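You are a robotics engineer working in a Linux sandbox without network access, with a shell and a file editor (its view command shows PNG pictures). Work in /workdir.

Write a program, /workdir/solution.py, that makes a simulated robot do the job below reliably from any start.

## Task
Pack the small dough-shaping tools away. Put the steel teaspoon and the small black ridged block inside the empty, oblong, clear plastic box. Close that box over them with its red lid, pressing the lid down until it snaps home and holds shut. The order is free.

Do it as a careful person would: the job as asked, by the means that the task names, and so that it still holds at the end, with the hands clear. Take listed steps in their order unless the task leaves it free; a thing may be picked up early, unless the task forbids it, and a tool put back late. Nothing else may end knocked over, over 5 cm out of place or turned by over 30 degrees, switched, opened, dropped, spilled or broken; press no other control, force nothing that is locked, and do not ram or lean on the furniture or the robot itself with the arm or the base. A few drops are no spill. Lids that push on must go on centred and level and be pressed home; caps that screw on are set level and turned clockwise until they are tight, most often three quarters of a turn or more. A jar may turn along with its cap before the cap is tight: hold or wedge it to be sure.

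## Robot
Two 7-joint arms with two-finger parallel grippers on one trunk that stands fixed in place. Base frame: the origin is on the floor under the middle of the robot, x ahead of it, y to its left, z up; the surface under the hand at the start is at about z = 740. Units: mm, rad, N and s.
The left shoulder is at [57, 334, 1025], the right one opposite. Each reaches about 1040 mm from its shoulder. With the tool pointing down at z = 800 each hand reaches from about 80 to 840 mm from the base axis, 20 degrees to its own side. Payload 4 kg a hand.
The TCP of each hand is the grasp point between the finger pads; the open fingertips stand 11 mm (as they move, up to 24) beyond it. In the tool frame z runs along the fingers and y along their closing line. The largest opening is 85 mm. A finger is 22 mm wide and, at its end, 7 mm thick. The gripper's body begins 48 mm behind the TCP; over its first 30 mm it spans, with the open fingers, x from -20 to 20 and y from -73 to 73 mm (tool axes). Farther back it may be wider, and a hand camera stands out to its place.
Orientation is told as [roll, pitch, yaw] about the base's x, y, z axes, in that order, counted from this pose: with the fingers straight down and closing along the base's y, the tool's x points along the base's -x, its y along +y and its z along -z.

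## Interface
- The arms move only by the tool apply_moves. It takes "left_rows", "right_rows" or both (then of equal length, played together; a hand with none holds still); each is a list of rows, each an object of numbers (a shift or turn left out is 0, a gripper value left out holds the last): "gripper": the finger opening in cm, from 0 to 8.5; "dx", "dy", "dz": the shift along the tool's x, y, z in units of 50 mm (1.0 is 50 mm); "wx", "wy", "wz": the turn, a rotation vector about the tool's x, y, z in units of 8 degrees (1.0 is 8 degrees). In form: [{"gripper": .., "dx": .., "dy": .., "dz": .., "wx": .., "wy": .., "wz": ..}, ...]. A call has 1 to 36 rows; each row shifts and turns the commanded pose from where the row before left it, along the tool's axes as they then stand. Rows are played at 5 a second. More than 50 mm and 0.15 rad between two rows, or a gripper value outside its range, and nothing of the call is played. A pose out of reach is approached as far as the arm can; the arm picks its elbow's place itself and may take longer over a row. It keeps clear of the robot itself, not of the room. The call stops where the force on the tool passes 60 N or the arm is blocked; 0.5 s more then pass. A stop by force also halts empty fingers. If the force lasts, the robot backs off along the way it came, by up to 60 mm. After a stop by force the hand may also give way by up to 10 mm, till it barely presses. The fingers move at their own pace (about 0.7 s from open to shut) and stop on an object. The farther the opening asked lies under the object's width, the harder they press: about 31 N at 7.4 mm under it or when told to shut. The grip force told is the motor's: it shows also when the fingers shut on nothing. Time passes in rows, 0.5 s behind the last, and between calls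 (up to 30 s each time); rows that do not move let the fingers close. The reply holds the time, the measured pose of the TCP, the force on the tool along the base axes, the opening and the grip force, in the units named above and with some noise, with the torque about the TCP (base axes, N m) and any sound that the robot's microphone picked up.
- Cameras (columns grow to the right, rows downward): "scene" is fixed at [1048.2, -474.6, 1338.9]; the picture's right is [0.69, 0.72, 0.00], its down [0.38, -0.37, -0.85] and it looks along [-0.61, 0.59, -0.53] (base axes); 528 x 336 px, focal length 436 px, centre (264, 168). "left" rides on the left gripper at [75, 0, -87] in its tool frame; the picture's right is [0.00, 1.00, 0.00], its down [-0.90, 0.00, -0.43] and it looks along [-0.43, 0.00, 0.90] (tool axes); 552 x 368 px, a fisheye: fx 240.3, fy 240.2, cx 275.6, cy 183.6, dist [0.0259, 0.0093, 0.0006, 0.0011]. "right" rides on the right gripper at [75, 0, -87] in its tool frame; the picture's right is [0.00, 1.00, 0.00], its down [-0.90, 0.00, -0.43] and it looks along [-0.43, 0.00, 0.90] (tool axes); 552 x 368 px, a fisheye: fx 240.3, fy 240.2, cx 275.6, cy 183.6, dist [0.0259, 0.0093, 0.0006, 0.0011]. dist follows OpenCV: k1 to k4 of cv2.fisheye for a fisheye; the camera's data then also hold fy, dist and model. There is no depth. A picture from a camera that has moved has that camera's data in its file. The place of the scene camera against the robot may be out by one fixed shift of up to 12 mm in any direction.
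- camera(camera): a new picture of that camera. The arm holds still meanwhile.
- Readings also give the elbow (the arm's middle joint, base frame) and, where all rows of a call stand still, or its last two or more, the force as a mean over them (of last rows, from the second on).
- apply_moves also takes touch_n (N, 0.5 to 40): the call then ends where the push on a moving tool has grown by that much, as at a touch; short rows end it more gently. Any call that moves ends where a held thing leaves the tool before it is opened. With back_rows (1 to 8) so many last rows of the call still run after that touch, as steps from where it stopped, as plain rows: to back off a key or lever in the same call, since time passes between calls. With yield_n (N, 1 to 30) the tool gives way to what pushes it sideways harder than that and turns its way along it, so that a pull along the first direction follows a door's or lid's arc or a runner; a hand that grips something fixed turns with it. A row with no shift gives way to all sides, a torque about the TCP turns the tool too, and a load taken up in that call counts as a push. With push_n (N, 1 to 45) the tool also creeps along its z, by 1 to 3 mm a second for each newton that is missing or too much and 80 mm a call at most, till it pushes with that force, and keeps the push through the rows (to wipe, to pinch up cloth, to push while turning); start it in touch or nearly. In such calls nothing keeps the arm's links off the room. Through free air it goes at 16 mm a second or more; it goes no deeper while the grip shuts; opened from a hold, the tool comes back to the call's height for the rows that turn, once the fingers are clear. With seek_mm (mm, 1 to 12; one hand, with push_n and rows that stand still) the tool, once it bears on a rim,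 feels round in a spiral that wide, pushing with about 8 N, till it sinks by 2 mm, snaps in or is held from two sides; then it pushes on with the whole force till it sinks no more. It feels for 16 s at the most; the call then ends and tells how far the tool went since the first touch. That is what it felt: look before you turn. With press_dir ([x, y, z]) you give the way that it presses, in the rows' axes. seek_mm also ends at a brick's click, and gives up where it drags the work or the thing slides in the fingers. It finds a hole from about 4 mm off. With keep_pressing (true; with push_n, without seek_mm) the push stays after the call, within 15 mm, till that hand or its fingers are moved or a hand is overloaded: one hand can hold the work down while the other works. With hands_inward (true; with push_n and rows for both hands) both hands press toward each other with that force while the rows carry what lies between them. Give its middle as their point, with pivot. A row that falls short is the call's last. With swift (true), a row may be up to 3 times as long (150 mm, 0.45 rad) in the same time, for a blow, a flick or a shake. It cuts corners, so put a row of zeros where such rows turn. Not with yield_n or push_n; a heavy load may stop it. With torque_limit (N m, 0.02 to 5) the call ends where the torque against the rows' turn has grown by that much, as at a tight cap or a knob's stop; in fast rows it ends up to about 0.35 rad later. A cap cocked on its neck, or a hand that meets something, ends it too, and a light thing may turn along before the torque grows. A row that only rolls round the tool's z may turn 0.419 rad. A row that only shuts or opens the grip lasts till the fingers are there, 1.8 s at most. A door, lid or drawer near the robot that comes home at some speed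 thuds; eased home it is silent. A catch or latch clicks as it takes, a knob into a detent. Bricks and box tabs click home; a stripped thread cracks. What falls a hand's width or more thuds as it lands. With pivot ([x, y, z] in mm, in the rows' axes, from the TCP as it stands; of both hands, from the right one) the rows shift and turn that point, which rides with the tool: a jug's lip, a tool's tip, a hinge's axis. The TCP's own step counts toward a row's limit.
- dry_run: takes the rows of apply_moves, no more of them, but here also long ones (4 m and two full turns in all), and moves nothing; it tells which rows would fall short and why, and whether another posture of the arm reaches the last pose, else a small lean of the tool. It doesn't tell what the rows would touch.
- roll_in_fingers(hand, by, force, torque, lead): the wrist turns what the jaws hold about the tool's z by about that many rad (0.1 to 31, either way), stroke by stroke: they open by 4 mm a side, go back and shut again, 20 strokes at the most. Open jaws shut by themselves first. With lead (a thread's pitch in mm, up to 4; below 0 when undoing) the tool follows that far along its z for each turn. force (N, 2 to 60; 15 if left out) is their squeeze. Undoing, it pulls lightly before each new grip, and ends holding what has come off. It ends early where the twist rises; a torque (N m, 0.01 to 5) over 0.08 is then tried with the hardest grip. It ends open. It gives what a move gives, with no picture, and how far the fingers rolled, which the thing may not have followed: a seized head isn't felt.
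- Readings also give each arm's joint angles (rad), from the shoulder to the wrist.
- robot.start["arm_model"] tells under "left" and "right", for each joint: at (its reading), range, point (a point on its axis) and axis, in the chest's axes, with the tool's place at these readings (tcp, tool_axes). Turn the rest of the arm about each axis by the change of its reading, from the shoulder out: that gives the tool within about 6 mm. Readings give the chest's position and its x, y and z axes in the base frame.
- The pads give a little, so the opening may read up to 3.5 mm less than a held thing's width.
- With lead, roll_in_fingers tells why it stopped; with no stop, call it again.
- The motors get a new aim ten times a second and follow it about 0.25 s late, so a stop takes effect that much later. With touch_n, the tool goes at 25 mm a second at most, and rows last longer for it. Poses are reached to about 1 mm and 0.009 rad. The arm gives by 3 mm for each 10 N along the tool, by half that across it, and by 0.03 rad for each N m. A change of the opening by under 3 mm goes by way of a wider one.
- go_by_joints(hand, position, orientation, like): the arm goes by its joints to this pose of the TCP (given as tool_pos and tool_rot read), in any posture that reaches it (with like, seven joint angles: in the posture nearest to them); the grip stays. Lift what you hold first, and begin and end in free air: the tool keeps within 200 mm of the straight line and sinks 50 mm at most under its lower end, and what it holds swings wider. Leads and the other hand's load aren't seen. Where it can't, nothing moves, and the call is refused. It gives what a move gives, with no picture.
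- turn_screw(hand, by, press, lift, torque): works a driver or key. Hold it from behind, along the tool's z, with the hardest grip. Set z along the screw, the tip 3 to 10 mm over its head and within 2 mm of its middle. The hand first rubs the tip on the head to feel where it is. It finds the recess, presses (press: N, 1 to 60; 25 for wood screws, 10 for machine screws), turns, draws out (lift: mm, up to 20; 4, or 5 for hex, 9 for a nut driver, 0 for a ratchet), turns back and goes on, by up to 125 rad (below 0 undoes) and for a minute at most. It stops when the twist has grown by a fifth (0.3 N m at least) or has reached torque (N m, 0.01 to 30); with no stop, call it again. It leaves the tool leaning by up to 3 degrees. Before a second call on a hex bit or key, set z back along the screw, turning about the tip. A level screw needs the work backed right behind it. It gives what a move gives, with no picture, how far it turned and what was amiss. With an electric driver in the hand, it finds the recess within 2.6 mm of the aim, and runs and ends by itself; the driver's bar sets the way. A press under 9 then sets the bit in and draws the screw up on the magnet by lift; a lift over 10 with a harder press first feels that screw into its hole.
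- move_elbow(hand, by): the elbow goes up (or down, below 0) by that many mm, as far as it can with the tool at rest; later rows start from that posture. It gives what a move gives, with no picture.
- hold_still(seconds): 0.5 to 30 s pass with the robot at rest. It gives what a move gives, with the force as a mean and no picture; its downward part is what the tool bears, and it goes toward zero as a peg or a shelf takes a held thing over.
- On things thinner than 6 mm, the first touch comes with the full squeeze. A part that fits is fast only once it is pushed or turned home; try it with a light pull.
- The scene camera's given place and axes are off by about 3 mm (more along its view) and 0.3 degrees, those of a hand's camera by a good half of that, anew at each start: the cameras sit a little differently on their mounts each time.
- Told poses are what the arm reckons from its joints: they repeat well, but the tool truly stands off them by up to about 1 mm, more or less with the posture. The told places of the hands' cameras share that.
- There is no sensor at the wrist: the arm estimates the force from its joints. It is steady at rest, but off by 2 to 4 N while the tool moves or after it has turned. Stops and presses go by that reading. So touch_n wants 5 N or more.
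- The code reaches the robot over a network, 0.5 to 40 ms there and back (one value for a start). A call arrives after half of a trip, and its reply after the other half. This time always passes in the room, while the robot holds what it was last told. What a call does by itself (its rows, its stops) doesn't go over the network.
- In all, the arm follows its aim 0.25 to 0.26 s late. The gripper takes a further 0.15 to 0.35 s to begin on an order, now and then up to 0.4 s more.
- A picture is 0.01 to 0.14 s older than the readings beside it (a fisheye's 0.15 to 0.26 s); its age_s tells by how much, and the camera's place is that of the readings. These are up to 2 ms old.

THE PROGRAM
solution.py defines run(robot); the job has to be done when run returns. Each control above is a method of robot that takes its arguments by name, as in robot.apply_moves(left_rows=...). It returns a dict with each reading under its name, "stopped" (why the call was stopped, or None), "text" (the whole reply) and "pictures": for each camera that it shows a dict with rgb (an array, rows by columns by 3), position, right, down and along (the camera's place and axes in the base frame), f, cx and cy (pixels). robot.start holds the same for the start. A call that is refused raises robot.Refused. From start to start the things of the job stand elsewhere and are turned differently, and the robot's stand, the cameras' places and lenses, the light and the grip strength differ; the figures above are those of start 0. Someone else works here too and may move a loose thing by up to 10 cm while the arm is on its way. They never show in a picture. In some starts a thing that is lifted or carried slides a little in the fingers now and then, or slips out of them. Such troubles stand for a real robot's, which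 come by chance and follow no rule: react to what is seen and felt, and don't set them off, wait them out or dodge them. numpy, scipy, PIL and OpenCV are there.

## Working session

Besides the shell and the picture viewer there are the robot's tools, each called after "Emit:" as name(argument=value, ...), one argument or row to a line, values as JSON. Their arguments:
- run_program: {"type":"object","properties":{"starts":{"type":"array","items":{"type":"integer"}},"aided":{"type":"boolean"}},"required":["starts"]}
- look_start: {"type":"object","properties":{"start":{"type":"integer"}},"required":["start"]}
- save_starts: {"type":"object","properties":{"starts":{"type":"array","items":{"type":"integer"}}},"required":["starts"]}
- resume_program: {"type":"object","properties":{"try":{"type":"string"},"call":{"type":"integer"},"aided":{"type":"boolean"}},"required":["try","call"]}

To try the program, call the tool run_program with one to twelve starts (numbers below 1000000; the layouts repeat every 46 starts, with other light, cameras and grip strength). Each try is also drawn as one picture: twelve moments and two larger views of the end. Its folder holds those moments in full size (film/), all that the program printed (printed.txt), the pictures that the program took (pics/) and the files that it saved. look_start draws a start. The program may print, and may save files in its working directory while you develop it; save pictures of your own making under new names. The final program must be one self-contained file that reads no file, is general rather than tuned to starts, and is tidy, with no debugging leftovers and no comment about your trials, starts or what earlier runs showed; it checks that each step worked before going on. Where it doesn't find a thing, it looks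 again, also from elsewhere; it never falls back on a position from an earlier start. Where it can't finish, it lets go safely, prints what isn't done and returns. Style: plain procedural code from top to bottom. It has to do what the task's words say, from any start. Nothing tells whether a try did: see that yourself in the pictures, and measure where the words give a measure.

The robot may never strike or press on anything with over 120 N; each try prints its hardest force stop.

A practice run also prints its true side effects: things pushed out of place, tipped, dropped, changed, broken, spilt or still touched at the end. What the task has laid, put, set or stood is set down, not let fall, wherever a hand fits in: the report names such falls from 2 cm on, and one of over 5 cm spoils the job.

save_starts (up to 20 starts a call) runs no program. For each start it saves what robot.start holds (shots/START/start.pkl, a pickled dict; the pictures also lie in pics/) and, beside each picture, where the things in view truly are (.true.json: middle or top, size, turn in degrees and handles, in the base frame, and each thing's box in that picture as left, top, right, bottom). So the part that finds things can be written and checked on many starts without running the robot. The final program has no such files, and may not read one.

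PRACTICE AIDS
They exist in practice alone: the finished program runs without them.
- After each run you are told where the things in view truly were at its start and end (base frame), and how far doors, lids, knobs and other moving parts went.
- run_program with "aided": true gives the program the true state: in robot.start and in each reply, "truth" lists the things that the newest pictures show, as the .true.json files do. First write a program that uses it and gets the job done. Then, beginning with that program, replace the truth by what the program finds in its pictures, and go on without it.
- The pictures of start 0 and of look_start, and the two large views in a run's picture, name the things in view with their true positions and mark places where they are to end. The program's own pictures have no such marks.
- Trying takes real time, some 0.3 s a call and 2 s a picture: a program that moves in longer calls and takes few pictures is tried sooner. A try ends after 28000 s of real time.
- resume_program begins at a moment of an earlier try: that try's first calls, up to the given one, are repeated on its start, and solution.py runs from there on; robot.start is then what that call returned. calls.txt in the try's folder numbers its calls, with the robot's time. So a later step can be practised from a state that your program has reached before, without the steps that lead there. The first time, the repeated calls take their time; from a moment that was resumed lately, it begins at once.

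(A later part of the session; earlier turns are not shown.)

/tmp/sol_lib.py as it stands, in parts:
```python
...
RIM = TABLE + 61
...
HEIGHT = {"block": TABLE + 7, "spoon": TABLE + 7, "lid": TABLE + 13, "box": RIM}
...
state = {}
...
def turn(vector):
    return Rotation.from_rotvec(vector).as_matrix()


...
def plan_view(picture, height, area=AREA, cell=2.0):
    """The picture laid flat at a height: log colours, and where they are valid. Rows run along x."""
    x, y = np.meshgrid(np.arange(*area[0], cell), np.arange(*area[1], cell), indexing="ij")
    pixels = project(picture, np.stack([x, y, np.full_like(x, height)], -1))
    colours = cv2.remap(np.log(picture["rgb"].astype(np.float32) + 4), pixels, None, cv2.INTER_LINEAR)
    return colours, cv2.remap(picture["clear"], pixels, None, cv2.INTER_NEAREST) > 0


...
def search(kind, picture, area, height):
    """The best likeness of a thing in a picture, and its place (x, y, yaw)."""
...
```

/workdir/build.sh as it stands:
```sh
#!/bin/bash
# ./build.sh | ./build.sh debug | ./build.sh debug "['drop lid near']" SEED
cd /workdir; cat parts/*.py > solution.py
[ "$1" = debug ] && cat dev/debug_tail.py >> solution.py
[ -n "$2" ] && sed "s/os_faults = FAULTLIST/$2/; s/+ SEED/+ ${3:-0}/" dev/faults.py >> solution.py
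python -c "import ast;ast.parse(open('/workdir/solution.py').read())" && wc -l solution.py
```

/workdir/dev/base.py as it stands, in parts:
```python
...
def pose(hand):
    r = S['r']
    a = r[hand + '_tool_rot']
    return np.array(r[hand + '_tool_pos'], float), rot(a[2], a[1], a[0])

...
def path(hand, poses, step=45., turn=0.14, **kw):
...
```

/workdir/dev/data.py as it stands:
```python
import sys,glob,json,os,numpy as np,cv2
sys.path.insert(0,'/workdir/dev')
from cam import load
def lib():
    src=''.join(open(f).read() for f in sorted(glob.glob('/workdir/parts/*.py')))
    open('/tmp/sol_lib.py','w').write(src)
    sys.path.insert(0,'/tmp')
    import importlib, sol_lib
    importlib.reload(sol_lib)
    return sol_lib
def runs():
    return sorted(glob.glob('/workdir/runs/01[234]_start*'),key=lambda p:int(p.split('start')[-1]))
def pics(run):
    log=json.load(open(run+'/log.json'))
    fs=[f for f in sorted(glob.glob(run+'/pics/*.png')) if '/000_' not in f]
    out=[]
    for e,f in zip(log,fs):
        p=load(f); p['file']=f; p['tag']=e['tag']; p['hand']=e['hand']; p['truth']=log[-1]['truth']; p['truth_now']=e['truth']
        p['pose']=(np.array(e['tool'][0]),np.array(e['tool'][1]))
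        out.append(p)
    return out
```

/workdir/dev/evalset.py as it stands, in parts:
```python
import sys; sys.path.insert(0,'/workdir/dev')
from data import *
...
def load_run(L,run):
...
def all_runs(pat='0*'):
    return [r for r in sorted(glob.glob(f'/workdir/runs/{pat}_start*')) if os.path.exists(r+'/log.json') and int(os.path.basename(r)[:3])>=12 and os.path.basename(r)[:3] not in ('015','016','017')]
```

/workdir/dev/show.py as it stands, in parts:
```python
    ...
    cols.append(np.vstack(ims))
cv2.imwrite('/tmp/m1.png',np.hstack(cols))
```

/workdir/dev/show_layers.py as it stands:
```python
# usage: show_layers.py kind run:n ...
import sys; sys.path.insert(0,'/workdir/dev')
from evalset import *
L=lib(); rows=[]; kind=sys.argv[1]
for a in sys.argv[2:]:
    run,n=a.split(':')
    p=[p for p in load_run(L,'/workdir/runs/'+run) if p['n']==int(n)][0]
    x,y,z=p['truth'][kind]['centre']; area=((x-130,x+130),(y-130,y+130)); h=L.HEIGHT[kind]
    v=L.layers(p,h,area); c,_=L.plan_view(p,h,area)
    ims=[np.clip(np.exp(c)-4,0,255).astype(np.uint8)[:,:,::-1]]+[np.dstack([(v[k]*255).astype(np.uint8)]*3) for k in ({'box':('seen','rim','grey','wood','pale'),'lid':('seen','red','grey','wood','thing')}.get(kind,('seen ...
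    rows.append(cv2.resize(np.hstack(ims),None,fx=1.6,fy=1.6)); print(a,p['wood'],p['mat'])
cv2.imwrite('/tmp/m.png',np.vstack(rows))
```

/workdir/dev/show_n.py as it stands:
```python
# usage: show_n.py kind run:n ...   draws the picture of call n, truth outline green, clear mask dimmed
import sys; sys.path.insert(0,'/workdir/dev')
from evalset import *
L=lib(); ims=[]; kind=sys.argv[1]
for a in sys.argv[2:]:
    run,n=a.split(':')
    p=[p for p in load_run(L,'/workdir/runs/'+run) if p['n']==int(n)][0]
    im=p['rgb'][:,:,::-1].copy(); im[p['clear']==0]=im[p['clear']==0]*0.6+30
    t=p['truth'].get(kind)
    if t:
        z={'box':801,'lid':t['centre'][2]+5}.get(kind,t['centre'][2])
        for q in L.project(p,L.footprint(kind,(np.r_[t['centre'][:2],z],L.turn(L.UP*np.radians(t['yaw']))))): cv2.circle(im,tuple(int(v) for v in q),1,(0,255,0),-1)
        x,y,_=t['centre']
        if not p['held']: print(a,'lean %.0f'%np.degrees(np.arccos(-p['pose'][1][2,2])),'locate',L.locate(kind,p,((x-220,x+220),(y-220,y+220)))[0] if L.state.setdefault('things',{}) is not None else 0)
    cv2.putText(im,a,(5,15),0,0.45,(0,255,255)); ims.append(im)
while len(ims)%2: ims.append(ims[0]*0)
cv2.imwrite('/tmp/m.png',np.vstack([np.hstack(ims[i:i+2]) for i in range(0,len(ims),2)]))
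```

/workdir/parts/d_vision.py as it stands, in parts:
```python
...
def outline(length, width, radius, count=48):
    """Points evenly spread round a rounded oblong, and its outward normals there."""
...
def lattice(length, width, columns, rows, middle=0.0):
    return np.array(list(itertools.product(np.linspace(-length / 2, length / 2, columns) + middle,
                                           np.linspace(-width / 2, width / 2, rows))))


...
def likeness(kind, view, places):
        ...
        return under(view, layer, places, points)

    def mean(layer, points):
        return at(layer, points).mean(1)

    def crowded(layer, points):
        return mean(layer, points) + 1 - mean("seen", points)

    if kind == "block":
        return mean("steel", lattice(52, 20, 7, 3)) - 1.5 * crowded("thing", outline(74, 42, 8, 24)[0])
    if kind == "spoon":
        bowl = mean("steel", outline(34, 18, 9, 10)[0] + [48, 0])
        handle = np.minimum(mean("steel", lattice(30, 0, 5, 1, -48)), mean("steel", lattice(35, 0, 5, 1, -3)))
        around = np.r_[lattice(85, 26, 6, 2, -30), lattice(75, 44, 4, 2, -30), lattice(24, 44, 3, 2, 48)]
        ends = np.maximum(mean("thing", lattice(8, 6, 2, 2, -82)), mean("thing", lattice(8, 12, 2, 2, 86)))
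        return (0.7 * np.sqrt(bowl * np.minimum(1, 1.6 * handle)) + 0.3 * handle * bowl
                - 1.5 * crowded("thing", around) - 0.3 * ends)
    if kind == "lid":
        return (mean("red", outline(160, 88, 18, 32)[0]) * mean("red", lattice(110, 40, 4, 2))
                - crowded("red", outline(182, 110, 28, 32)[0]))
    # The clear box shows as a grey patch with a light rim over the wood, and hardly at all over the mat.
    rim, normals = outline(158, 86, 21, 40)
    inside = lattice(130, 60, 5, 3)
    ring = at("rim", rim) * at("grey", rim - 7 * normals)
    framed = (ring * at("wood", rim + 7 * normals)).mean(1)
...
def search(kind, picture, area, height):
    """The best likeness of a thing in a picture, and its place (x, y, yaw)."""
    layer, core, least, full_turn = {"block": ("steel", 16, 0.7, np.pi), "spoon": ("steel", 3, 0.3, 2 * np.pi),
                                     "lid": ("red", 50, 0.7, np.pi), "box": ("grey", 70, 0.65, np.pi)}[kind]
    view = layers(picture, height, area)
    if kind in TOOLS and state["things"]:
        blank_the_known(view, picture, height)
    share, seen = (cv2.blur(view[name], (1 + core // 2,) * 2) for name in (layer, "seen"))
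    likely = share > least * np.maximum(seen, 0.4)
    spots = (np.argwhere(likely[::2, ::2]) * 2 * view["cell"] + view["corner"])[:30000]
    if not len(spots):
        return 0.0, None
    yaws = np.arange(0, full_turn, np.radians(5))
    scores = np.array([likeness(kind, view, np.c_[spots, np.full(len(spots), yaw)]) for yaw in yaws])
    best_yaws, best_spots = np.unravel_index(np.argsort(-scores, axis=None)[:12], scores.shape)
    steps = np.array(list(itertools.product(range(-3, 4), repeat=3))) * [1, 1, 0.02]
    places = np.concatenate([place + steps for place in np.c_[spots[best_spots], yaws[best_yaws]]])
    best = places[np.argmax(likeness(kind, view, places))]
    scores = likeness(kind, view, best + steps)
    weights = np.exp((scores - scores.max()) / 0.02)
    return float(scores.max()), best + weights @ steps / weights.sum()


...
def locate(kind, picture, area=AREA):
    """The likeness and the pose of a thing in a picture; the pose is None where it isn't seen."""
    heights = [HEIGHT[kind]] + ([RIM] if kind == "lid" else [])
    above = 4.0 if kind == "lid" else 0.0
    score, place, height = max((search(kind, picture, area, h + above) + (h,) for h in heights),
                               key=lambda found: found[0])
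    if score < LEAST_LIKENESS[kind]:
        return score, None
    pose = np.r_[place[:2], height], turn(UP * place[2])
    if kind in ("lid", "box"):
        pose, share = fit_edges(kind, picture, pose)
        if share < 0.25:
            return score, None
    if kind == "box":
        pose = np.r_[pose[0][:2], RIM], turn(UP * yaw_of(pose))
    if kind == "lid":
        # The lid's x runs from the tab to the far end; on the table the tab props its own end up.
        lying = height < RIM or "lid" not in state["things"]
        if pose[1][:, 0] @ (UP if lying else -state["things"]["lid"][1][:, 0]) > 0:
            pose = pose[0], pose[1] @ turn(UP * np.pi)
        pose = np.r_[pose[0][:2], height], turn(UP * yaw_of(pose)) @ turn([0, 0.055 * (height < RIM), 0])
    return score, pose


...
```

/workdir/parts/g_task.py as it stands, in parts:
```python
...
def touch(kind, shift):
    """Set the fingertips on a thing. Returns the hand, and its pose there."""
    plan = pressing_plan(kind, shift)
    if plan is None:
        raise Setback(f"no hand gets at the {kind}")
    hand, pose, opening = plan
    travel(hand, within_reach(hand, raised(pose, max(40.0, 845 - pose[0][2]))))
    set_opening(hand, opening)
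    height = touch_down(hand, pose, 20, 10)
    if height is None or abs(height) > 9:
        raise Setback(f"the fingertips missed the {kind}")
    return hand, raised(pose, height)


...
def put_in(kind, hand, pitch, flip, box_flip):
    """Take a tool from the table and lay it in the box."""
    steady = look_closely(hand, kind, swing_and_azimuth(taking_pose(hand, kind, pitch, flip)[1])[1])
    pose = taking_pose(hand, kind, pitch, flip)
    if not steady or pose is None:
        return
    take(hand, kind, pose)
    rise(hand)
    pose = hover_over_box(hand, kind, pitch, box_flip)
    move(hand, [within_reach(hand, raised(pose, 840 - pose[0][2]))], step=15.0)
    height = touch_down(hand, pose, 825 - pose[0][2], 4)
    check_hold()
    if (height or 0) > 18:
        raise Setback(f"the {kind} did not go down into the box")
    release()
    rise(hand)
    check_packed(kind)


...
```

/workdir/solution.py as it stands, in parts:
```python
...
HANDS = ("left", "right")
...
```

```bash
cd /workdir && cat > dev/edit.py <<'EOF'
def sub(p,*pairs):
    s=open(p).read()
    for a,b in pairs:
        assert s.count(a)==1,(p,a,s.count(a))
        s=s.replace(a,b)
    open(p,'w').write(s)
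EOF
python dev/t_tool.py '02[678]' > /tmp/before.txt 2>&1; cat /tmp/before.txt | cut -c1-330
python - <<'EOF'
import sys; sys.path.insert(0,'dev')
from edit import sub
sub('parts/d_vision.py',
('''    if kind == "block":
        return mean("steel", lattice(52, 20, 7, 3)) - 1.5 * crowded("thing", outline(74, 42, 8, 24)[0])
''','''    if kind == "block":
        flat, on_its_side = (mean("steel", lattice(52, width, 7, 3))
                             - 1.5 * crowded("thing", outline(74, width + 22, 8, 24)[0]) for width in (20, 11))
        return np.maximum(flat, 0.9 * on_its_side)
'''),
('("steel", 16, 0.7, np.pi)','("steel", 10, 0.7, np.pi)'),
('''        lying = height < RIM or "lid" not in state["things"]
''','''        height = height if pose[1][2, 2] > 0.965 else HEIGHT[kind]
        lying = height < RIM or "lid" not in state["things"]
'''))
sub('parts/g_task.py',('if height is None or abs(height) > 9:','if height is None or not -9 < height < 18:'),('(height or 0) > 18','(height or 0) > 24'))
EOF
python dev/t_tool.py '02[678]' | cut -c1-330; python dev/show_n.py block 028_start49:188 028_start49:190 028_start49:192 028_start49:222 028_start49:242 028_start49:244
```

```text
block 471 false top: 027_23:33 0.68 [-21. 208. -82.] | 028_67:34 0.68 [ 151. -125.   86.] | 027_21:34 0.66 [ 152. -126.   87.] | 027_27:28 0.66 [ -1. 146.  82.] | 028_53:67 0.66 [-166.   76.   56.]
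  close low: 027_27:60 0.83 [-0. -0. -3.] | 028_48:121 0.89 [-3.  1.  5.] | 026_6:63 0.90 [-0. -0. -4.] | 026_6:32 0.90 [-1. -1. -4.] | 026_6:88 0.90 [ 0. -1. -5.] | 026_14:35 0.91 [ 1. -1. -3.]
  n 102 mean [-0.5  0.2 -0.6] sd [1.5 1.6 2.6] max [4.1 5.1 6.2]
spoon 458 false top: 028_56:91 0.45 [-152. -133. -104.] | 028_55:28 0.43 [-17.   1.   9.] | 026_11:16 0.40 [-20.  -2.  -0.] | 026_8:32 0.32 [ 18.   4. 178.] | 028_56:101 0.29 [-146. -135.  -93.]
  close low: 028_53:53 0.68 [ 3. -2. -0.] | 027_22:16 0.74 [-3. -0. -1.] | 028_49:98 0.79 [ 0. -1.  1.] | 028_49:123 0.80 [-1. -1.  1.] | 028_69:78 0.81 [2. 1. 0.] | 028_53:55 0.81 [ 2. -2. -0.]
  n 84 mean [ 0.2 -0.1 -0.1] sd [1.7 1.5 1.2] max [4.  3.3 2.7]
block 471 false top: 028_53:67 0.73 [-165.   74.   38.] | 026_16:16 0.71 [140.  88. -17.] | 028_53:65 0.70 [-166.   75.   46.] | 028_55:31 0.70 [126. 112.  90.] | 027_21:32 0.70 [ 152. -132.  -78.]
  close low: 027_27:60 0.83 [-0. -0. -3.] | 028_48:121 0.89 [-3.  1.  5.] | 026_6:63 0.90 [-0. -0. -4.] | 026_6:32 0.90 [-1. -1. -4.] | 026_6:88 0.90 [ 0. -1. -5.] | 026_14:35 0.91 [ 1. -1. -3.]
  n 102 mean [-0.5  0.2 -0.6] sd [1.5 1.6 2.6] max [4.1 5.1 6.2]
spoon 458 false top: 028_56:91 0.45 [-152. -133. -104.] | 028_55:28 0.43 [-17.   1.   9.] | 026_11:16 0.40 [-20.  -2.  -0.] | 026_8:32 0.32 [ 18.   4. 178.] | 028_56:101 0.29 [-146. -135.  -93.]
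  close low: 028_53:53 0.68 [ 3. -2. -0.] | 027_22:16 0.74 [-3. -0. -1.] | 028_49:98 0.79 [ 0. -1.  1.] | 028_49:123 0.80 [-1. -1.  1.] | 028_69:78 0.81 [2. 1. 0.] | 028_53:55 0.81 [ 2. -2. -0.]
  n 84 mean [ 0.2 -0.1 -0.1] sd [1.7 1.5 1.2] max [4.  3.3 2.7]
028_start49:188 lean 23 locate 0.7308042645454407
028_start49:190 lean 24 locate 0.8294318914413452
028_start49:192 lean 27 locate 0.6780728101730347
028_start49:222 lean 24 locate 0.7244659066200256
028_start49:242 lean 24 locate 0.7367634177207947
028_start49:244 lean 24 locate 0.8441943526268005
```

View /tmp/m.png

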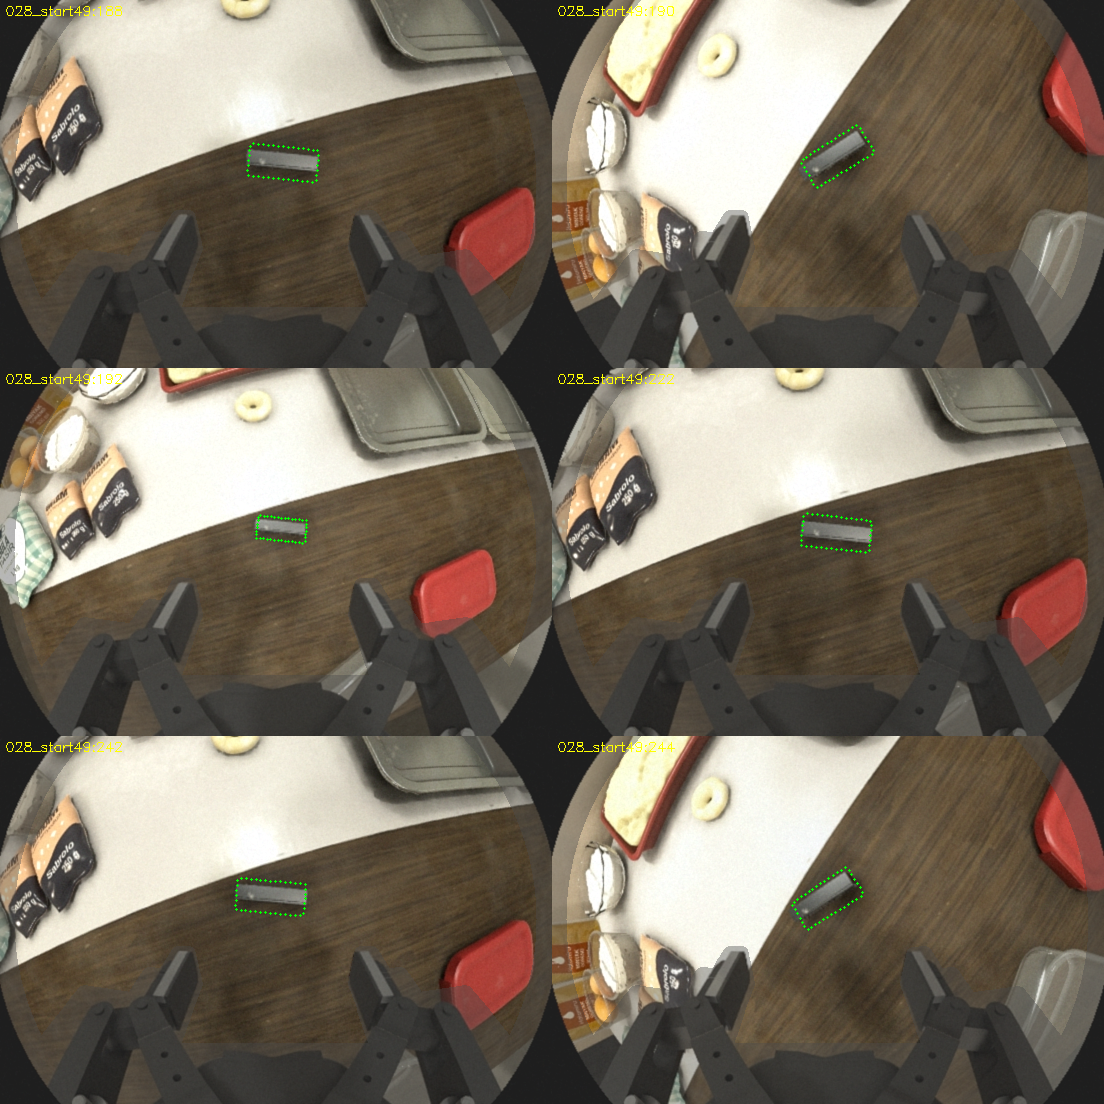

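```bash
cd /workdir && python dev/show_layers.py block 028_start49:188 028_start49:192 >/dev/null; cp /tmp/m.png /tmp/m1.png; cat > /tmp/t3.py <<'EOF'
import sys; sys.path.insert(0,'/workdir/dev')
from evalset import *
L=lib(); ims=[]
for a in sys.argv[1:]:
    run,n=a.split(':'); run=run.replace('_','_start')
    p=[p for p in load_run(L,'/workdir/runs/'+run) if p['n']==int(n)][0]; T=p['truth']; c=T['block']['centre']
    L.near_edge=lambda:500
    L.state['things']={k:(np.r_[T[k]['centre'][:2],L.HEIGHT[k]],L.turn(L.UP*np.radians(T[k]['yaw']))) for k in ('box','lid')}
    sc,pl=L.search('block',p,((c[0]-220,c[0]+220),(c[1]-220,c[1]+220)),747.)
    area=((pl[0]-60,pl[0]+60),(pl[1]-60,pl[1]+60)); col,_=L.plan_view(p,747.,area,120/208)
    im=np.ascontiguousarray(np.clip(np.exp(col)-4,0,255).astype(np.uint8)[:208,:208,::-1]); cv2.putText(im,'%s %.2f'%(a,sc),(3,12),0,0.4,(0,255,255)); ims.append(im)
cv2.imwrite('/tmp/m.png',np.vstack([cv2.imread('/tmp/m1.png'),np.hstack(ims)]))
EOF
python /tmp/t3.py 028_53:67 026_16:16 028_53:65 028_55:31 027_21:32 027_23:33
```

```text
(no output)
```

View /tmp/m.png

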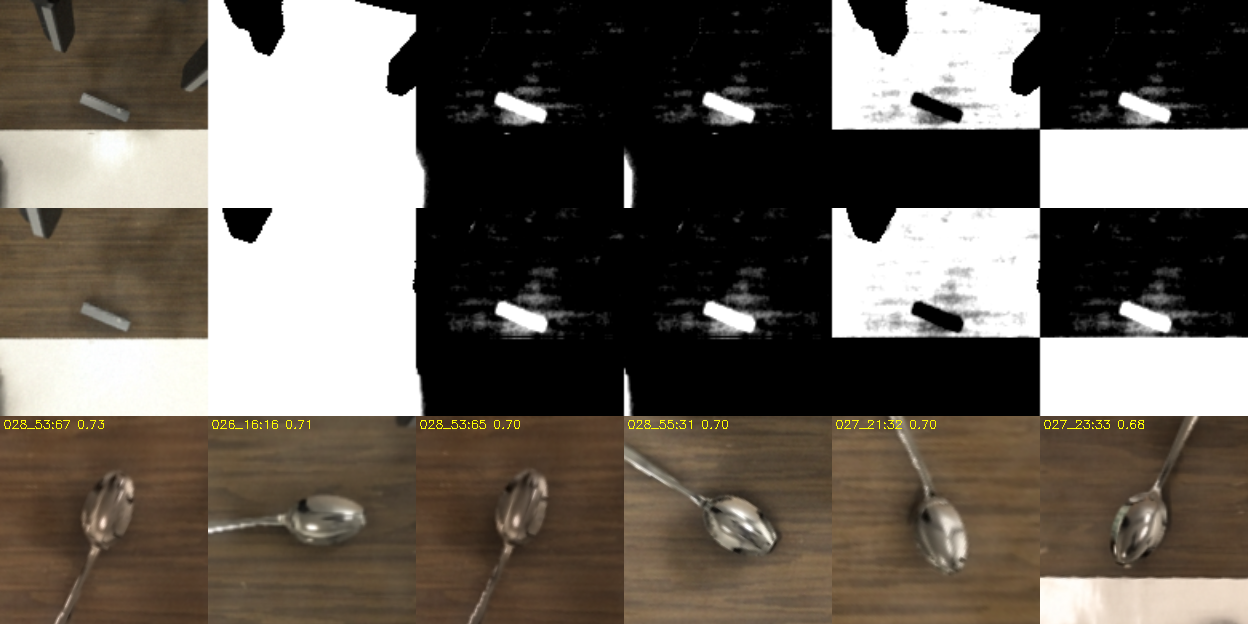

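```bash
cd /workdir && python - <<'EOF'
import sys; sys.path.insert(0,'dev')
from edit import sub
sub('parts/d_vision.py',
('''        flat, on_its_side = (mean("steel", lattice(52, width, 7, 3))
                             - 1.5 * crowded("thing", outline(74, width + 22, 8, 24)[0]) for width in (20, 11))
        return np.maximum(flat, 0.9 * on_its_side)
''','''        flat = mean("steel", lattice(52, 20, 7, 3)) - 1.5 * crowded("thing", outline(74, 42, 8, 24)[0])
        on_its_side = mean("steel", lattice(58, 9, 7, 2)) ** 2 - crowded("thing", outline(80, 32, 8, 24)[0])
        return np.maximum(flat, 0.95 * on_its_side)
'''))
EOF
python dev/t_tool.py '02[678]' | head -3| cut -c1-330; python dev/show_n.py block 028_start49:188 028_start49:190 028_start49:192 028_start49:222 028_start49:242 028_start49:244
```

```text
block 471 false top: 026_16:28 0.75 [136. -74.   2.] | 027_18:36 0.68 [-179.  -83.  -27.] | 027_23:33 0.68 [-21. 208. -82.] | 028_67:34 0.68 [ 151. -125.   86.] | 027_21:34 0.66 [ 152. -126.   87.]
  close low: 027_27:60 0.83 [-0. -0. -3.] | 028_48:121 0.89 [-3.  1.  5.] | 026_6:63 0.90 [-0. -0. -4.] | 026_6:32 0.90 [-1. -1. -4.] | 026_6:88 0.90 [ 0. -1. -5.] | 026_14:35 0.91 [ 1. -1. -3.]
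  n 102 mean [-0.5  0.2 -0.6] sd [1.5 1.6 2.6] max [4.1 5.1 6.2]
028_start49:188 lean 23 locate 0.83304363489151
028_start49:190 lean 24 locate 0.9047018885612488
028_start49:192 lean 27 locate 0.790058434009552
028_start49:222 lean 24 locate 0.8295516967773438
028_start49:242 lean 24 locate 0.8431940078735352
028_start49:244 lean 24 locate 0.9209060072898865
```

```bash
cd /workdir && python /tmp/t3.py 026_16:28 027_18:36 027_23:33 028_67:34 027_21:34 028_49:188 && python -c "
import cv2;im=cv2.imread('/tmp/m.png');cv2.imwrite('/tmp/m.png',im[-208:])"
```

```text
(no output)
```

View /tmp/m.png

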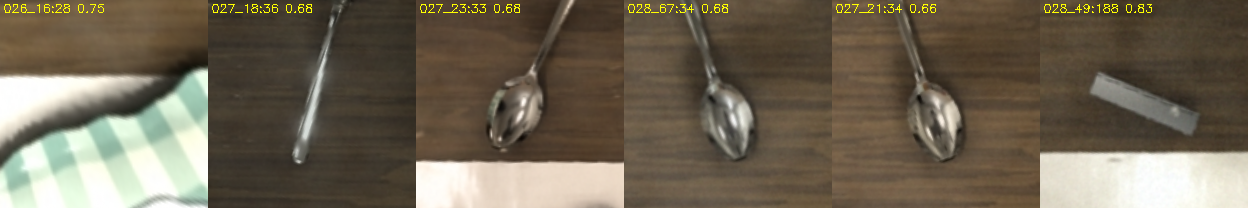

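```bash
cd /workdir && python - <<'EOF'
import sys; sys.path.insert(0,'dev')
from edit import sub
sub('parts/d_vision.py',
('''        return np.maximum(flat, 0.95 * on_its_side)
''','''        return np.maximum(flat, 0.97 * on_its_side - 0.3 * overrun(-44, 44))
'''),
('''    if kind == "block":
        flat =''','''    def overrun(*ends):
        return np.max([mean("thing", lattice(8, 6, 2, 3, end)) for end in ends], axis=0)

    if kind == "block":
        flat ='''),
('''        ends = np.maximum(mean("thing", lattice(8, 6, 2, 2, -82)), mean("thing", lattice(8, 12, 2, 2, 86)))
''',''),
('0.3 * ends)','0.3 * overrun(-82, 86))'))
EOF
python dev/t_tool.py '02[678]' | cut -c1-330; python dev/show_n.py block 028_start49:188 028_start49:190 028_start49:192 028_start49:222 028_start49:242 028_start49:244
```

```text
block 471 false top: 027_23:33 0.68 [-21. 208. -82.] | 028_67:34 0.68 [ 151. -125.   86.] | 027_21:34 0.66 [ 152. -126.   87.] | 027_27:28 0.66 [ -1. 146.  82.] | 028_53:67 0.66 [-166.   76.   56.]
  close low: 027_27:60 0.83 [-0. -0. -3.] | 028_48:121 0.89 [-3.  1.  5.] | 026_6:63 0.90 [-0. -0. -4.] | 026_6:32 0.90 [-1. -1. -4.] | 026_6:88 0.90 [ 0. -1. -5.] | 026_14:35 0.91 [ 1. -1. -3.]
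  n 102 mean [-0.5  0.2 -0.6] sd [1.5 1.6 2.6] max [4.1 5.1 6.2]
spoon 458 false top: 028_56:91 0.45 [-152. -133. -104.] | 028_55:28 0.42 [-17.   1.   8.] | 026_11:16 0.40 [-20.  -2.  -0.] | 026_8:32 0.32 [ 18.   4. 178.] | 028_56:101 0.29 [-146. -135.  -93.]
  close low: 028_53:53 0.68 [ 3. -2. -0.] | 027_22:16 0.74 [-3. -0. -1.] | 028_49:98 0.79 [ 0. -1.  1.] | 028_49:123 0.80 [-1. -1.  1.] | 028_69:78 0.81 [2. 1. 0.] | 028_49:61 0.81 [ 0. -1. -1.]
  n 84 mean [ 0.2 -0.1 -0.1] sd [1.7 1.5 1.2] max [4.  3.3 2.4]
028_start49:188 lean 23 locate 0.8468517065048218
028_start49:190 lean 24 locate 0.923748254776001
028_start49:192 lean 27 locate 0.7711508870124817
028_start49:222 lean 24 locate 0.8465070724487305
028_start49:242 lean 24 locate 0.8495416045188904
028_start49:244 lean 24 locate 0.9381672739982605
```

```bash
cd /workdir && cat > dev/resume.sh <<'EOF'
#!/bin/bash
# dev/resume.sh "['spoon']" "[-150,-46,0]"  : debug build that starts with these packed and this box shift
cd /workdir; ./build.sh debug
cat >> solution.py <<PY

_survey0 = survey
def survey(kinds):
    if len(kinds) == 4:
        state['packed'] = list($1); state['box shift'] = np.array($2, float); state['opening'] = dict.fromkeys(HANDS)
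        kinds = [k for k in kinds if k not in state['packed']]
    return _survey0(kinds)
PY
EOF
chmod +x dev/resume.sh; dev/resume.sh "['spoon']" "[-150,-46,0]"
```

```text
1291 solution.py
```

Emit:
resume_program(
  try="028_start49",
  call=153,
  aided=true,
)

```text
start 49: the program ran to its end; ended at 572 s after 163 calls; force stops 0; side effects: none; picture: runs/029_start49/film.png
truly, at the start (base frame, mm): teaspoon middle [965.0, 156.0, 747.0], turned 156.0 degrees; food box top [803.0, 85.0, 744.0], turned -66.0 degrees; small ridged block middle [929.0, -10.0, 746.0], turned -98.0 degrees; food box middle [803.0, 85.0, 770.0], turned -66.0 degrees; lid middle [730.0, -170.0, 753.0], turned -90.0 degrees
truly, at the end (base frame, mm): teaspoon middle [798.0, 82.0, 751.0], turned 114.0 degrees; food box top [794.0, 80.0, 744.0], turned -68.0 degrees; food box middle [794.0, 80.0, 770.0], turned -68.0 degrees
END clock 572.1 calls 163 cpu 23
```

```bash
cd /workdir && cut -c1-150 runs/029_start49/trace.txt | head -60
```

```text
  #16 survey box at [656.1  39.4 801. ] yaw 113 err [ 1.1 -0.6] 0.0 truez 770.0 tilt 0
  #16 survey lid at [ 731.8 -169.6  753. ] yaw -90 err [1.8 0.4] 0.2 truez 753.0 tilt 3
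  #16 survey block at [903.6  59.5 747. ] yaw 68 err [ 6.6 -7.5] 1.2 truez 754.0 tilt 90
  #16 edge 554.0
  #16 rearrange ['block'] ('block', array([-180.,  135.,    0.]))
  #18 spot block at [900.7  68.2 747. ] yaw 67 err [3.7 1.2] 0.5 truez 754.0 tilt 90
  #18 rearrange ['block'] ('block', array([-180.,  120.,    0.]))
      #22 t=342.5 left stop=row 5 (left hand): TOUCH [] F=[-0.6, -1.3, 0.3] w=0.0
  #22 touch_down 14.617295849959419 z 794.0 w 0.0
  #22 touch block left lean 32
  #28 spot block None (true [881.0, 76.0, 746.0])
  #30 spot block None (true [881.0, 76.0, 746.0])
  #32 spot block None (true [881.0, 76.0, 746.0])
  #46 survey block at [883.6  75.6 747. ] yaw 67 err [ 2.6 -0.4] -0.5 truez 746.0 tilt 180
  #46 edge 556.0
  #46 shifted block [-180.  120.    0.] box shift [-150.  -46.    0.]
  #46 rearrange ['block'] ('block', array([-150.,  135.,    0.]))
  #48 spot block at [884.5  78.2 747. ] yaw 68 err [3.5 2.2] 1.1 truez 746.0 tilt 180
  #48 rearrange ['block'] ('block', array([-150.,  135.,    0.]))
      #52 t=388.7 left stop=row 8 (left hand): TOUCH [] F=[0.8, 0.1, 3.2] w=0.0
  #52 touch_down -0.46361592379173544 z 779.1 w 0.0
  #52 touch block left lean 28
  #58 spot block None (true [862.0, 95.0, 746.0])
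  #60 spot block None (true [862.0, 95.0, 746.0])
  #62 spot block at [862.7  95.1 747. ] yaw 60 err [0.7 0.1] -6.4 truez 746.0 tilt 180
  #62 shifted block [-150.  135.    0.] box shift [-150.  -46.    0.]
  #62 rearrange ['block'] ('block', array([-135.,   90.,    0.]))
  #64 spot block at [862.5  96.2 747. ] yaw 71 err [0.5 1.2] 5.4 truez 746.0 tilt 180
  #64 rearrange ['block'] ('block', array([-135.,   90.,    0.]))
      #68 t=414.5 left stop=row 8 (left hand): TOUCH [] F=[1.9, -1.3, -0.2] w=0.0
  #68 touch_down -0.5151124309276156 z 779.1 w 0.0
  #68 touch block left lean 24
  #74 spot block None (true [839.0, 107.0, 746.0])
  #76 spot block None (true [839.0, 107.0, 746.0])
  #78 spot block at [839.6 109.5 747. ] yaw 63 err [0.6 2.5] -2.9 truez 746.0 tilt 180
  #78 shifted block [-135.   90.    0.] box shift [-150.  -46.    0.]
  #78 plan block ('left', 0.35, 1, 1)
  #80 spot block at [841.3 106.3 747. ] yaw 64 err [ 2.3 -0.7] -2.0 truez 746.0 tilt 180
  #84 touch_down None z 762.4 w 80.3
  #85 grip left block 60.5
  #88 spot box at [655.2  40.8 801. ] yaw 113 err [0.2 0.8] 0.2 truez 770.0 tilt 0
      #91 t=448.8 left stop=row 13 (left hand): TOUCH [] F=[1.4, -1.5, 1.3] w=60.1
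  #91 touch_down 3.461981053188424 z 783.6 w 60.1
  #96 spot box at [655.1  41.4 801. ] yaw 113 err [0.1 1.4] 0.1 truez 770.0 tilt 0
  #96 spot block None (true [671.0, 46.0, 757.0])
  #96 in box block True
  #96 rearrange ['lid'] ('lid', array([-15., -15.,   0.]))
  #99 spot lid at [ 730.5 -170.2  753. ] yaw -90 err [ 0.5 -0.2] 0.0 truez 753.0 tilt 3
  #99 rearrange ['lid'] ('lid', array([-15., -15.,   0.]))
      #103 t=467.6 right stop=row 8 (right hand): TOUCH [] F=[-0.5, -0.3, 0.6] w=40.2
  #103 touch_down 0.9582890270257849 z 782.1 w 40.2
  #103 touch lid right lean 0
  #109 spot lid at [ 716.3 -185.9  753. ] yaw -90 err [0.3 0.1] 0.1 truez 753.0 tilt 3
  #109 shifted lid [-15. -15.   0.] box shift [-150.  -46.    0.]
  #111 spot box at [654.8  39.7 801. ] yaw 113 err [-0.2 -0.3] 0.1 truez 770.0 tilt 0
  #113 spot box at [656.3  39.6 801. ] yaw 113 err [ 1.3 -0.4] 0.1 truez 770.0 tilt 0
  #113 MEASURE right box at [655.5  39.7 801. ] yaw 113 err [ 0.5 -0.3] 0.1 truez 770.0 tilt 0
  #115 spot lid at [ 716.7 -185.4  753. ] yaw -90 err [0.7 0.6] 0.0 truez 753.0 tilt 3
  #117 spot lid at [ 716.2 -186.5  753. ] yaw -90 err [ 0.2 -0.5] -0.1 truez 753.0 tilt 3
  #117 MEASURE right lid at [ 716.5 -186.   753. ] yaw -90 err [0.5 0. ] -0.0 truez 753.0 tilt 3
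```

View /workdir/runs/029_start49/film.png

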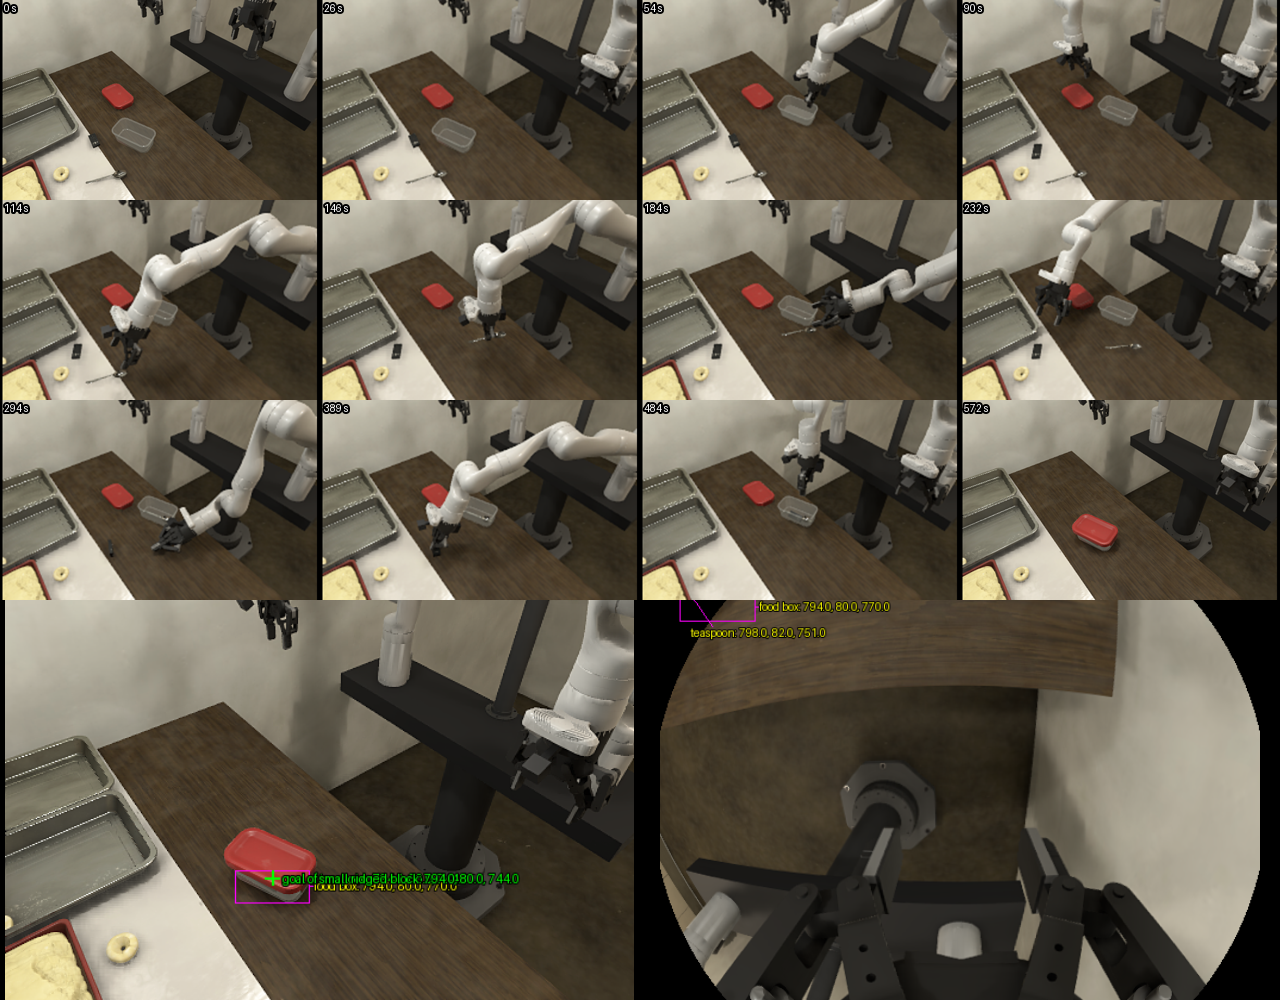

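```bash
cd /workdir && ./build.sh debug "['box off block','box off spoon','spoon off','block off','box off block','box off spoon']" 2
```

```text
1343 solution.py
```

Emit:
run_program(
  starts=[57,58,59,60,61,62,63,64,65,66,68,70],
  aided=true,
)

```text
start 57: the program ran to its end; ended at 316 s after 181 calls; force stops 0; side effects: none; picture: runs/030_start57/film.png
truly, at the start (base frame, mm): teaspoon middle [765.0, 337.0, 747.0], turned 101.0 degrees; food box top [721.0, -46.0, 744.0], turned -68.0 degrees; small ridged block middle [864.0, 223.0, 746.0], turned -116.0 degrees; food box middle [721.0, -46.0, 770.0], turned -68.0 degrees
truly, at the end (base frame, mm): teaspoon middle [713.0, -38.0, 757.0], turned 113.0 degrees; food box top [712.0, -38.0, 744.0], turned -68.0 degrees; small ridged block middle [721.0, -41.0, 750.0], turned -64.0 degrees; food box middle [712.0, -38.0, 770.0], turned -68.0 degrees; lid middle [712.0, -38.0, 799.0], turned 112.0 degrees
FAULT #24 box off block: box believed off by [18.8 28.6  0. ] (own axes)
While putting the spoon and the block in the box: the block did not go down into the box
While putting the spoon and the block in the box: the block is not in the grip, which reads 0.0 mm
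END clock 315.6 calls 181 cpu 30

start 58: the program ran to its end; ended at 402 s after 232 calls; force stops 0; side effects: none; picture: runs/030_start58/film.png
truly, at the start (base frame, mm): teaspoon middle [795.0, 267.0, 747.0], turned 51.0 degrees; food box top [655.0, -173.0, 744.0], turned -88.0 degrees; small ridged block middle [726.0, 143.0, 746.0], turned 67.0 degrees; food box middle [655.0, -173.0, 770.0], turned -88.0 degrees; lid middle [780.0, -220.0, 753.0], turned -90.0 degrees
truly, at the end (base frame, mm): food box top [655.0, -162.0, 744.0], turned -88.0 degrees; food box middle [655.0, -162.0, 770.0], turned -88.0 degrees; lid middle [655.0, -162.0, 799.0], turned 92.0 degrees
FAULT #24 box off block: box believed off by [-67.4  45.9   0. ] (own axes)
While putting the spoon and the block in the box: the left hand stopped short: out of reach
#28 t=68.3 left stop=row 18 (left hand): the held thing left the tool [] F=[0.0, 0.9, -1.0] w=0.0
While setting the block down: the left hand stopped short: stopped in row 18 (left hand): the held thing left the tool; the commanded pose is now the measured one
#48 t=100.0 left stop=row 5 (left hand): the held thing left the tool [] F=[1.1, 0.1, -0.2] w=0.0
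While putting the spoon and the block in the box: the block is not in the grip, which reads 0.0 mm
#104 t=181.9 left stop=row 4 (left hand): the held thing left the tool [] F=[1.6, 0.7, 1.5] w=0.0
While putting the spoon and the block in the box: the left hand stopped short: stopped in row 4 (left hand): the held thing left the tool; the commanded pose is now the measured one
#123 t=213.0 left stop=row 11 (left hand): the held thing left the tool [] F=[0.3, 1.4, -0.4] w=0.0
While putting the spoon and the block in the box: the left hand stopped short: stopped in row 11 (left hand): the held thing left the tool; the commanded pose is now the measured one
END clock 402.2 calls 232 cpu 39

start 59: the program ran to its end; ended at 350 s after 195 calls; force stops 0; side effects: none; picture: runs/030_start59/film.png
truly, at the start (base frame, mm): teaspoon middle [703.0, 439.0, 747.0], turned 2.0 degrees; food box top [751.0, -13.0, 744.0], turned 58.0 degrees; small ridged block middle [1005.0, 64.0, 746.0], turned -8.0 degrees; food box middle [751.0, -13.0, 770.0], turned 58.0 degrees; lid middle [730.0, -220.0, 753.0], turned -90.0 degrees
truly, at the end (base frame, mm): food box top [743.0, -5.0, 744.0], turned 58.0 degrees; food box middle [743.0, -5.0, 770.0], turned 58.0 degrees
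#47 t=99.3 left stop=row 5 (left hand): the held thing left the tool [] F=[-1.9, -0.7, -0.1] w=0.0
While putting the spoon and the block in the box: the block is not in the grip, which reads 0.0 mm
FAULT #70 box off block: box believed off by [-25.4 -96.1   0. ] (own axes)
While putting the spoon and the block in the box: the left hand stopped short: out of reach
END clock 349.7 calls 195 cpu 33

start 60: the program ran to its end; ended at 259 s after 146 calls; force stops 0; side effects: none; picture: runs/030_start60/film.png
truly, at the start (base frame, mm): teaspoon middle [559.0, 330.0, 747.0], turned -20.0 degrees; food box top [663.0, 164.0, 744.0], turned 73.0 degrees; small ridged block middle [824.0, 3.0, 746.0], turned 111.0 degrees; food box middle [663.0, 164.0, 770.0], turned 73.0 degrees; lid middle [680.0, -220.0, 753.0], turned -90.0 degrees
truly, at the end (base frame, mm): teaspoon middle [657.0, 174.0, 751.0], turned -111.0 degrees; food box top [658.0, 174.0, 744.0], turned 73.0 degrees; small ridged block middle [672.0, 170.0, 756.0], turned 82.0 degrees; food box middle [658.0, 174.0, 770.0], turned 73.0 degrees; lid middle [658.0, 174.0, 799.0], turned 72.0 degrees
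FAULT #24 box off spoon: box believed off by [-39.  -72.9   0. ] (own axes)
While putting the spoon and the block in the box: the spoon does not show in the box
END clock 259.3 calls 146 cpu 31

start 61: the program ran to its end; ended at 232 s after 133 calls; force stops 0; side effects: none; picture: runs/030_start61/film.png
truly, at the start (base frame, mm): teaspoon middle [702.0, 559.0, 747.0], turned -146.0 degrees; food box top [700.0, 212.0, 744.0], turned -34.0 degrees; small ridged block middle [904.0, 501.0, 746.0], turned -56.0 degrees; food box middle [700.0, 212.0, 770.0], turned -34.0 degrees
truly, at the end (base frame, mm): food box middle [706.0, 209.0, 770.0], turned -34.0 degrees; lid middle [706.0, 209.0, 799.0], turned -34.0 degrees
FAULT #46 block off: block believed off by [34.3 -8.7  0. ] (own axes)
While putting the spoon and the block in the box: the fingers landed on the block
END clock 232.2 calls 133 cpu 27

start 62: the program ran to its end; ended at 281 s after 159 calls; force stops 0; side effects: none; picture: runs/030_start62/film.png
truly, at the start (base frame, mm): teaspoon middle [786.0, 315.0, 747.0], turned 93.0 degrees; food box top [672.0, 217.0, 744.0], turned -90.0 degrees; small ridged block middle [914.0, 252.0, 746.0], turned 109.0 degrees; food box middle [672.0, 217.0, 770.0], turned -90.0 degrees; lid middle [730.0, -270.0, 753.0], turned -90.0 degrees
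truly, at the end (base frame, mm): teaspoon middle [675.0, 209.0, 751.0], turned -88.0 degrees; food box top [675.0, 210.0, 744.0], turned -90.0 degrees; food box middle [675.0, 210.0, 770.0], turned -90.0 degrees; lid middle [675.0, 210.0, 799.0], turned -90.0 degrees
FAULT #68 box off block: box believed off by [  2.2 -32.1   0. ] (own axes)
While putting the spoon and the block in the box: the block did not go down into the box
END clock 281.2 calls 159 cpu 30

start 63: the program ran to its end; ended at 251 s after 145 calls; force stops 0; side effects: none; picture: runs/030_start63/film.png
truly, at the start (base frame, mm): teaspoon middle [682.0, 319.0, 747.0], turned 180.0 degrees; food box top [781.0, 106.0, 744.0], turned -69.0 degrees; small ridged block middle [886.0, 307.0, 746.0], turned -60.0 degrees; food box middle [781.0, 106.0, 770.0], turned -69.0 degrees
truly, at the end (base frame, mm): teaspoon middle [782.0, 102.0, 751.0], turned 111.0 degrees; food box top [783.0, 102.0, 744.0], turned -69.0 degrees; small ridged block middle [769.0, 97.0, 757.0], turned -61.0 degrees; food box middle [783.0, 102.0, 770.0], turned -69.0 degrees
FAULT #54 box off block: box believed off by [-55.1  -4.5   0. ] (own axes)
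While putting the spoon and the block in the box: the left hand stopped short: out of reach
END clock 250.8 calls 145 cpu 26

start 64: the program ran to its end; ended at 219 s after 122 calls; force stops 0; side effects: none; picture: runs/030_start64/film.png
truly, at the start (base frame, mm): teaspoon middle [828.0, 80.0, 747.0], turned 166.0 degrees; food box top [708.0, -54.0, 744.0], turned 14.0 degrees; small ridged block middle [634.0, 69.0, 746.0], turned 160.0 degrees; food box middle [708.0, -54.0, 770.0], turned 14.0 degrees; lid middle [730.0, -270.0, 753.0], turned -90.0 degrees
truly, at the end (base frame, mm): teaspoon middle [716.0, -51.0, 757.0], turned -166.0 degrees; food box top [717.0, -51.0, 744.0], turned 14.0 degrees; small ridged block middle [721.0, -50.0, 750.0], turned -167.0 degrees; food box middle [717.0, -51.0, 770.0], turned 14.0 degrees; lid middle [717.0, -51.0, 799.0], turned 14.0 degrees
FAULT #44 box off spoon: box believed off by [ -9.9 -49.1   0. ] (own axes)
While putting the spoon and the block in the box: the spoon did not go down into the box
END clock 219.2 calls 122 cpu 26

start 65: the program ran to its end; ended at 271 s after 154 calls; force stops 0; side effects: none; picture: runs/030_start65/film.png
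truly, at the start (base frame, mm): teaspoon middle [566.0, 372.0, 747.0], turned -160.0 degrees; food box top [590.0, 139.0, 744.0], turned 1.0 degrees; small ridged block middle [974.0, 88.0, 746.0], turned -74.0 degrees; food box middle [590.0, 139.0, 770.0], turned 1.0 degrees; lid middle [680.0, -220.0, 753.0], turned -90.0 degrees
truly, at the end (base frame, mm): teaspoon middle [597.0, 135.0, 751.0], turned 179.0 degrees; food box top [598.0, 138.0, 744.0], turned 0.0 degrees; small ridged block middle [597.0, 123.0, 757.0], turned -174.0 degrees; food box middle [598.0, 138.0, 770.0], turned 0.0 degrees; lid middle [598.0, 138.0, 799.0], turned 0.0 degrees
#23 t=55.4 left stop=row 1 (left hand): the held thing left the tool [] F=[0.5, 0.8, -0.6] w=0.0
While putting the spoon and the block in the box: the left hand stopped short: stopped in row 1 (left hand): the held thing left the tool; the commanded pose is now the measured one
FAULT #76 box off block: box believed off by [-34.  -16.9   0. ] (own axes)
While putting the spoon and the block in the box: the block did not go down into the box
END clock 271.4 calls 154 cpu 30

start 66: the program ran to its end; ended at 204 s after 112 calls; force stops 0; side effects: none; picture: runs/030_start66/film.png
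truly, at the start (base frame, mm): teaspoon middle [751.0, 420.0, 747.0], turned 163.0 degrees; food box top [692.0, 14.0, 744.0], turned 108.0 degrees; small ridged block middle [701.0, 279.0, 746.0], turned 153.0 degrees; food box middle [692.0, 14.0, 770.0], turned 108.0 degrees; lid middle [730.0, -220.0, 753.0], turned -90.0 degrees
truly, at the end (base frame, mm): food box top [688.0, 25.0, 744.0], turned 110.0 degrees; food box middle [688.0, 25.0, 770.0], turned 110.0 degrees
While putting the spoon and the block in the box: the block is not in the grip, which reads 0.0 mm
FAULT #54 spoon off: spoon believed off by [-5.8 11.3  0. ] (own axes)
END clock 204.2 calls 112 cpu 24

start 68: the program ran to its end; ended at 252 s after 149 calls; force stops 0; side effects: none; picture: runs/030_start68/film.png
truly, at the start (base frame, mm): teaspoon middle [612.0, 430.0, 747.0], turned -170.0 degrees; food box top [724.0, 184.0, 744.0], turned -122.0 degrees; small ridged block middle [915.0, 266.0, 746.0], turned 85.0 degrees; food box middle [724.0, 184.0, 770.0], turned -122.0 degrees
truly, at the end (base frame, mm): teaspoon middle [725.0, 189.0, 751.0], turned -119.0 degrees; food box middle [724.0, 189.0, 770.0], turned -122.0 degrees; lid middle [724.0, 189.0, 799.0], turned 57.0 degrees
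FAULT #16 spoon off: spoon believed off by [16.7 10.7  0. ] (own axes)
While putting the spoon and the block in the box: the spoon is not in the grip, which reads 0.0 mm
END clock 252.2 calls 149 cpu 30

start 70: the program ran to its end; ended at 363 s after 214 calls; force stops 0; side effects: none; picture: runs/030_start70/film.png
truly, at the start (base frame, mm): teaspoon middle [738.0, 289.0, 747.0], turned 171.0 degrees; food box top [742.0, 95.0, 744.0], turned -92.0 degrees; small ridged block middle [649.0, 105.0, 746.0], turned -72.0 degrees; food box middle [742.0, 95.0, 770.0], turned -92.0 degrees; lid middle [680.0, -220.0, 753.0], turned -90.0 degrees
truly, at the end (base frame, mm): teaspoon middle [747.0, 90.0, 760.0], turned 88.0 degrees; food box top [745.0, 88.0, 744.0], turned -92.0 degrees; food box middle [745.0, 88.0, 770.0], turned -92.0 degrees; lid middle [745.0, 88.0, 799.0], turned -92.0 degrees
FAULT #24 box off block: box believed off by [-53.9 -16.1   0. ] (own axes)
While putting the spoon and the block in the box: the block did not go down into the box
#71 t=125.3 left stop=row 3 (left hand): the held thing left the tool [] F=[-0.2, -0.6, 0.9] w=0.0
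While putting the spoon and the block in the box: the left hand stopped short: stopped in row 3 (left hand): the held thing left the tool; the commanded pose is now the measured one
#90 t=153.7 left stop=row 7 (left hand): the held thing left the tool [] F=[-0.4, -0.2, -0.7] w=0.0
While putting the spoon and the block in the box: the left hand stopped short: stopped in row 7 (left hand): the held thing left the tool; the commanded pose is now the measured one
#150 t=254.2 left stop=row 4 (left hand): the held thing left the tool [] F=[-0.4, 0.1, 0.1] w=0.0
While shutting the box: the left hand stopped short: stopped in row 4 (left hand): the held thing left the tool; the commanded pose is now the measured one
END clock 363.0 calls 214 cpu 39
```

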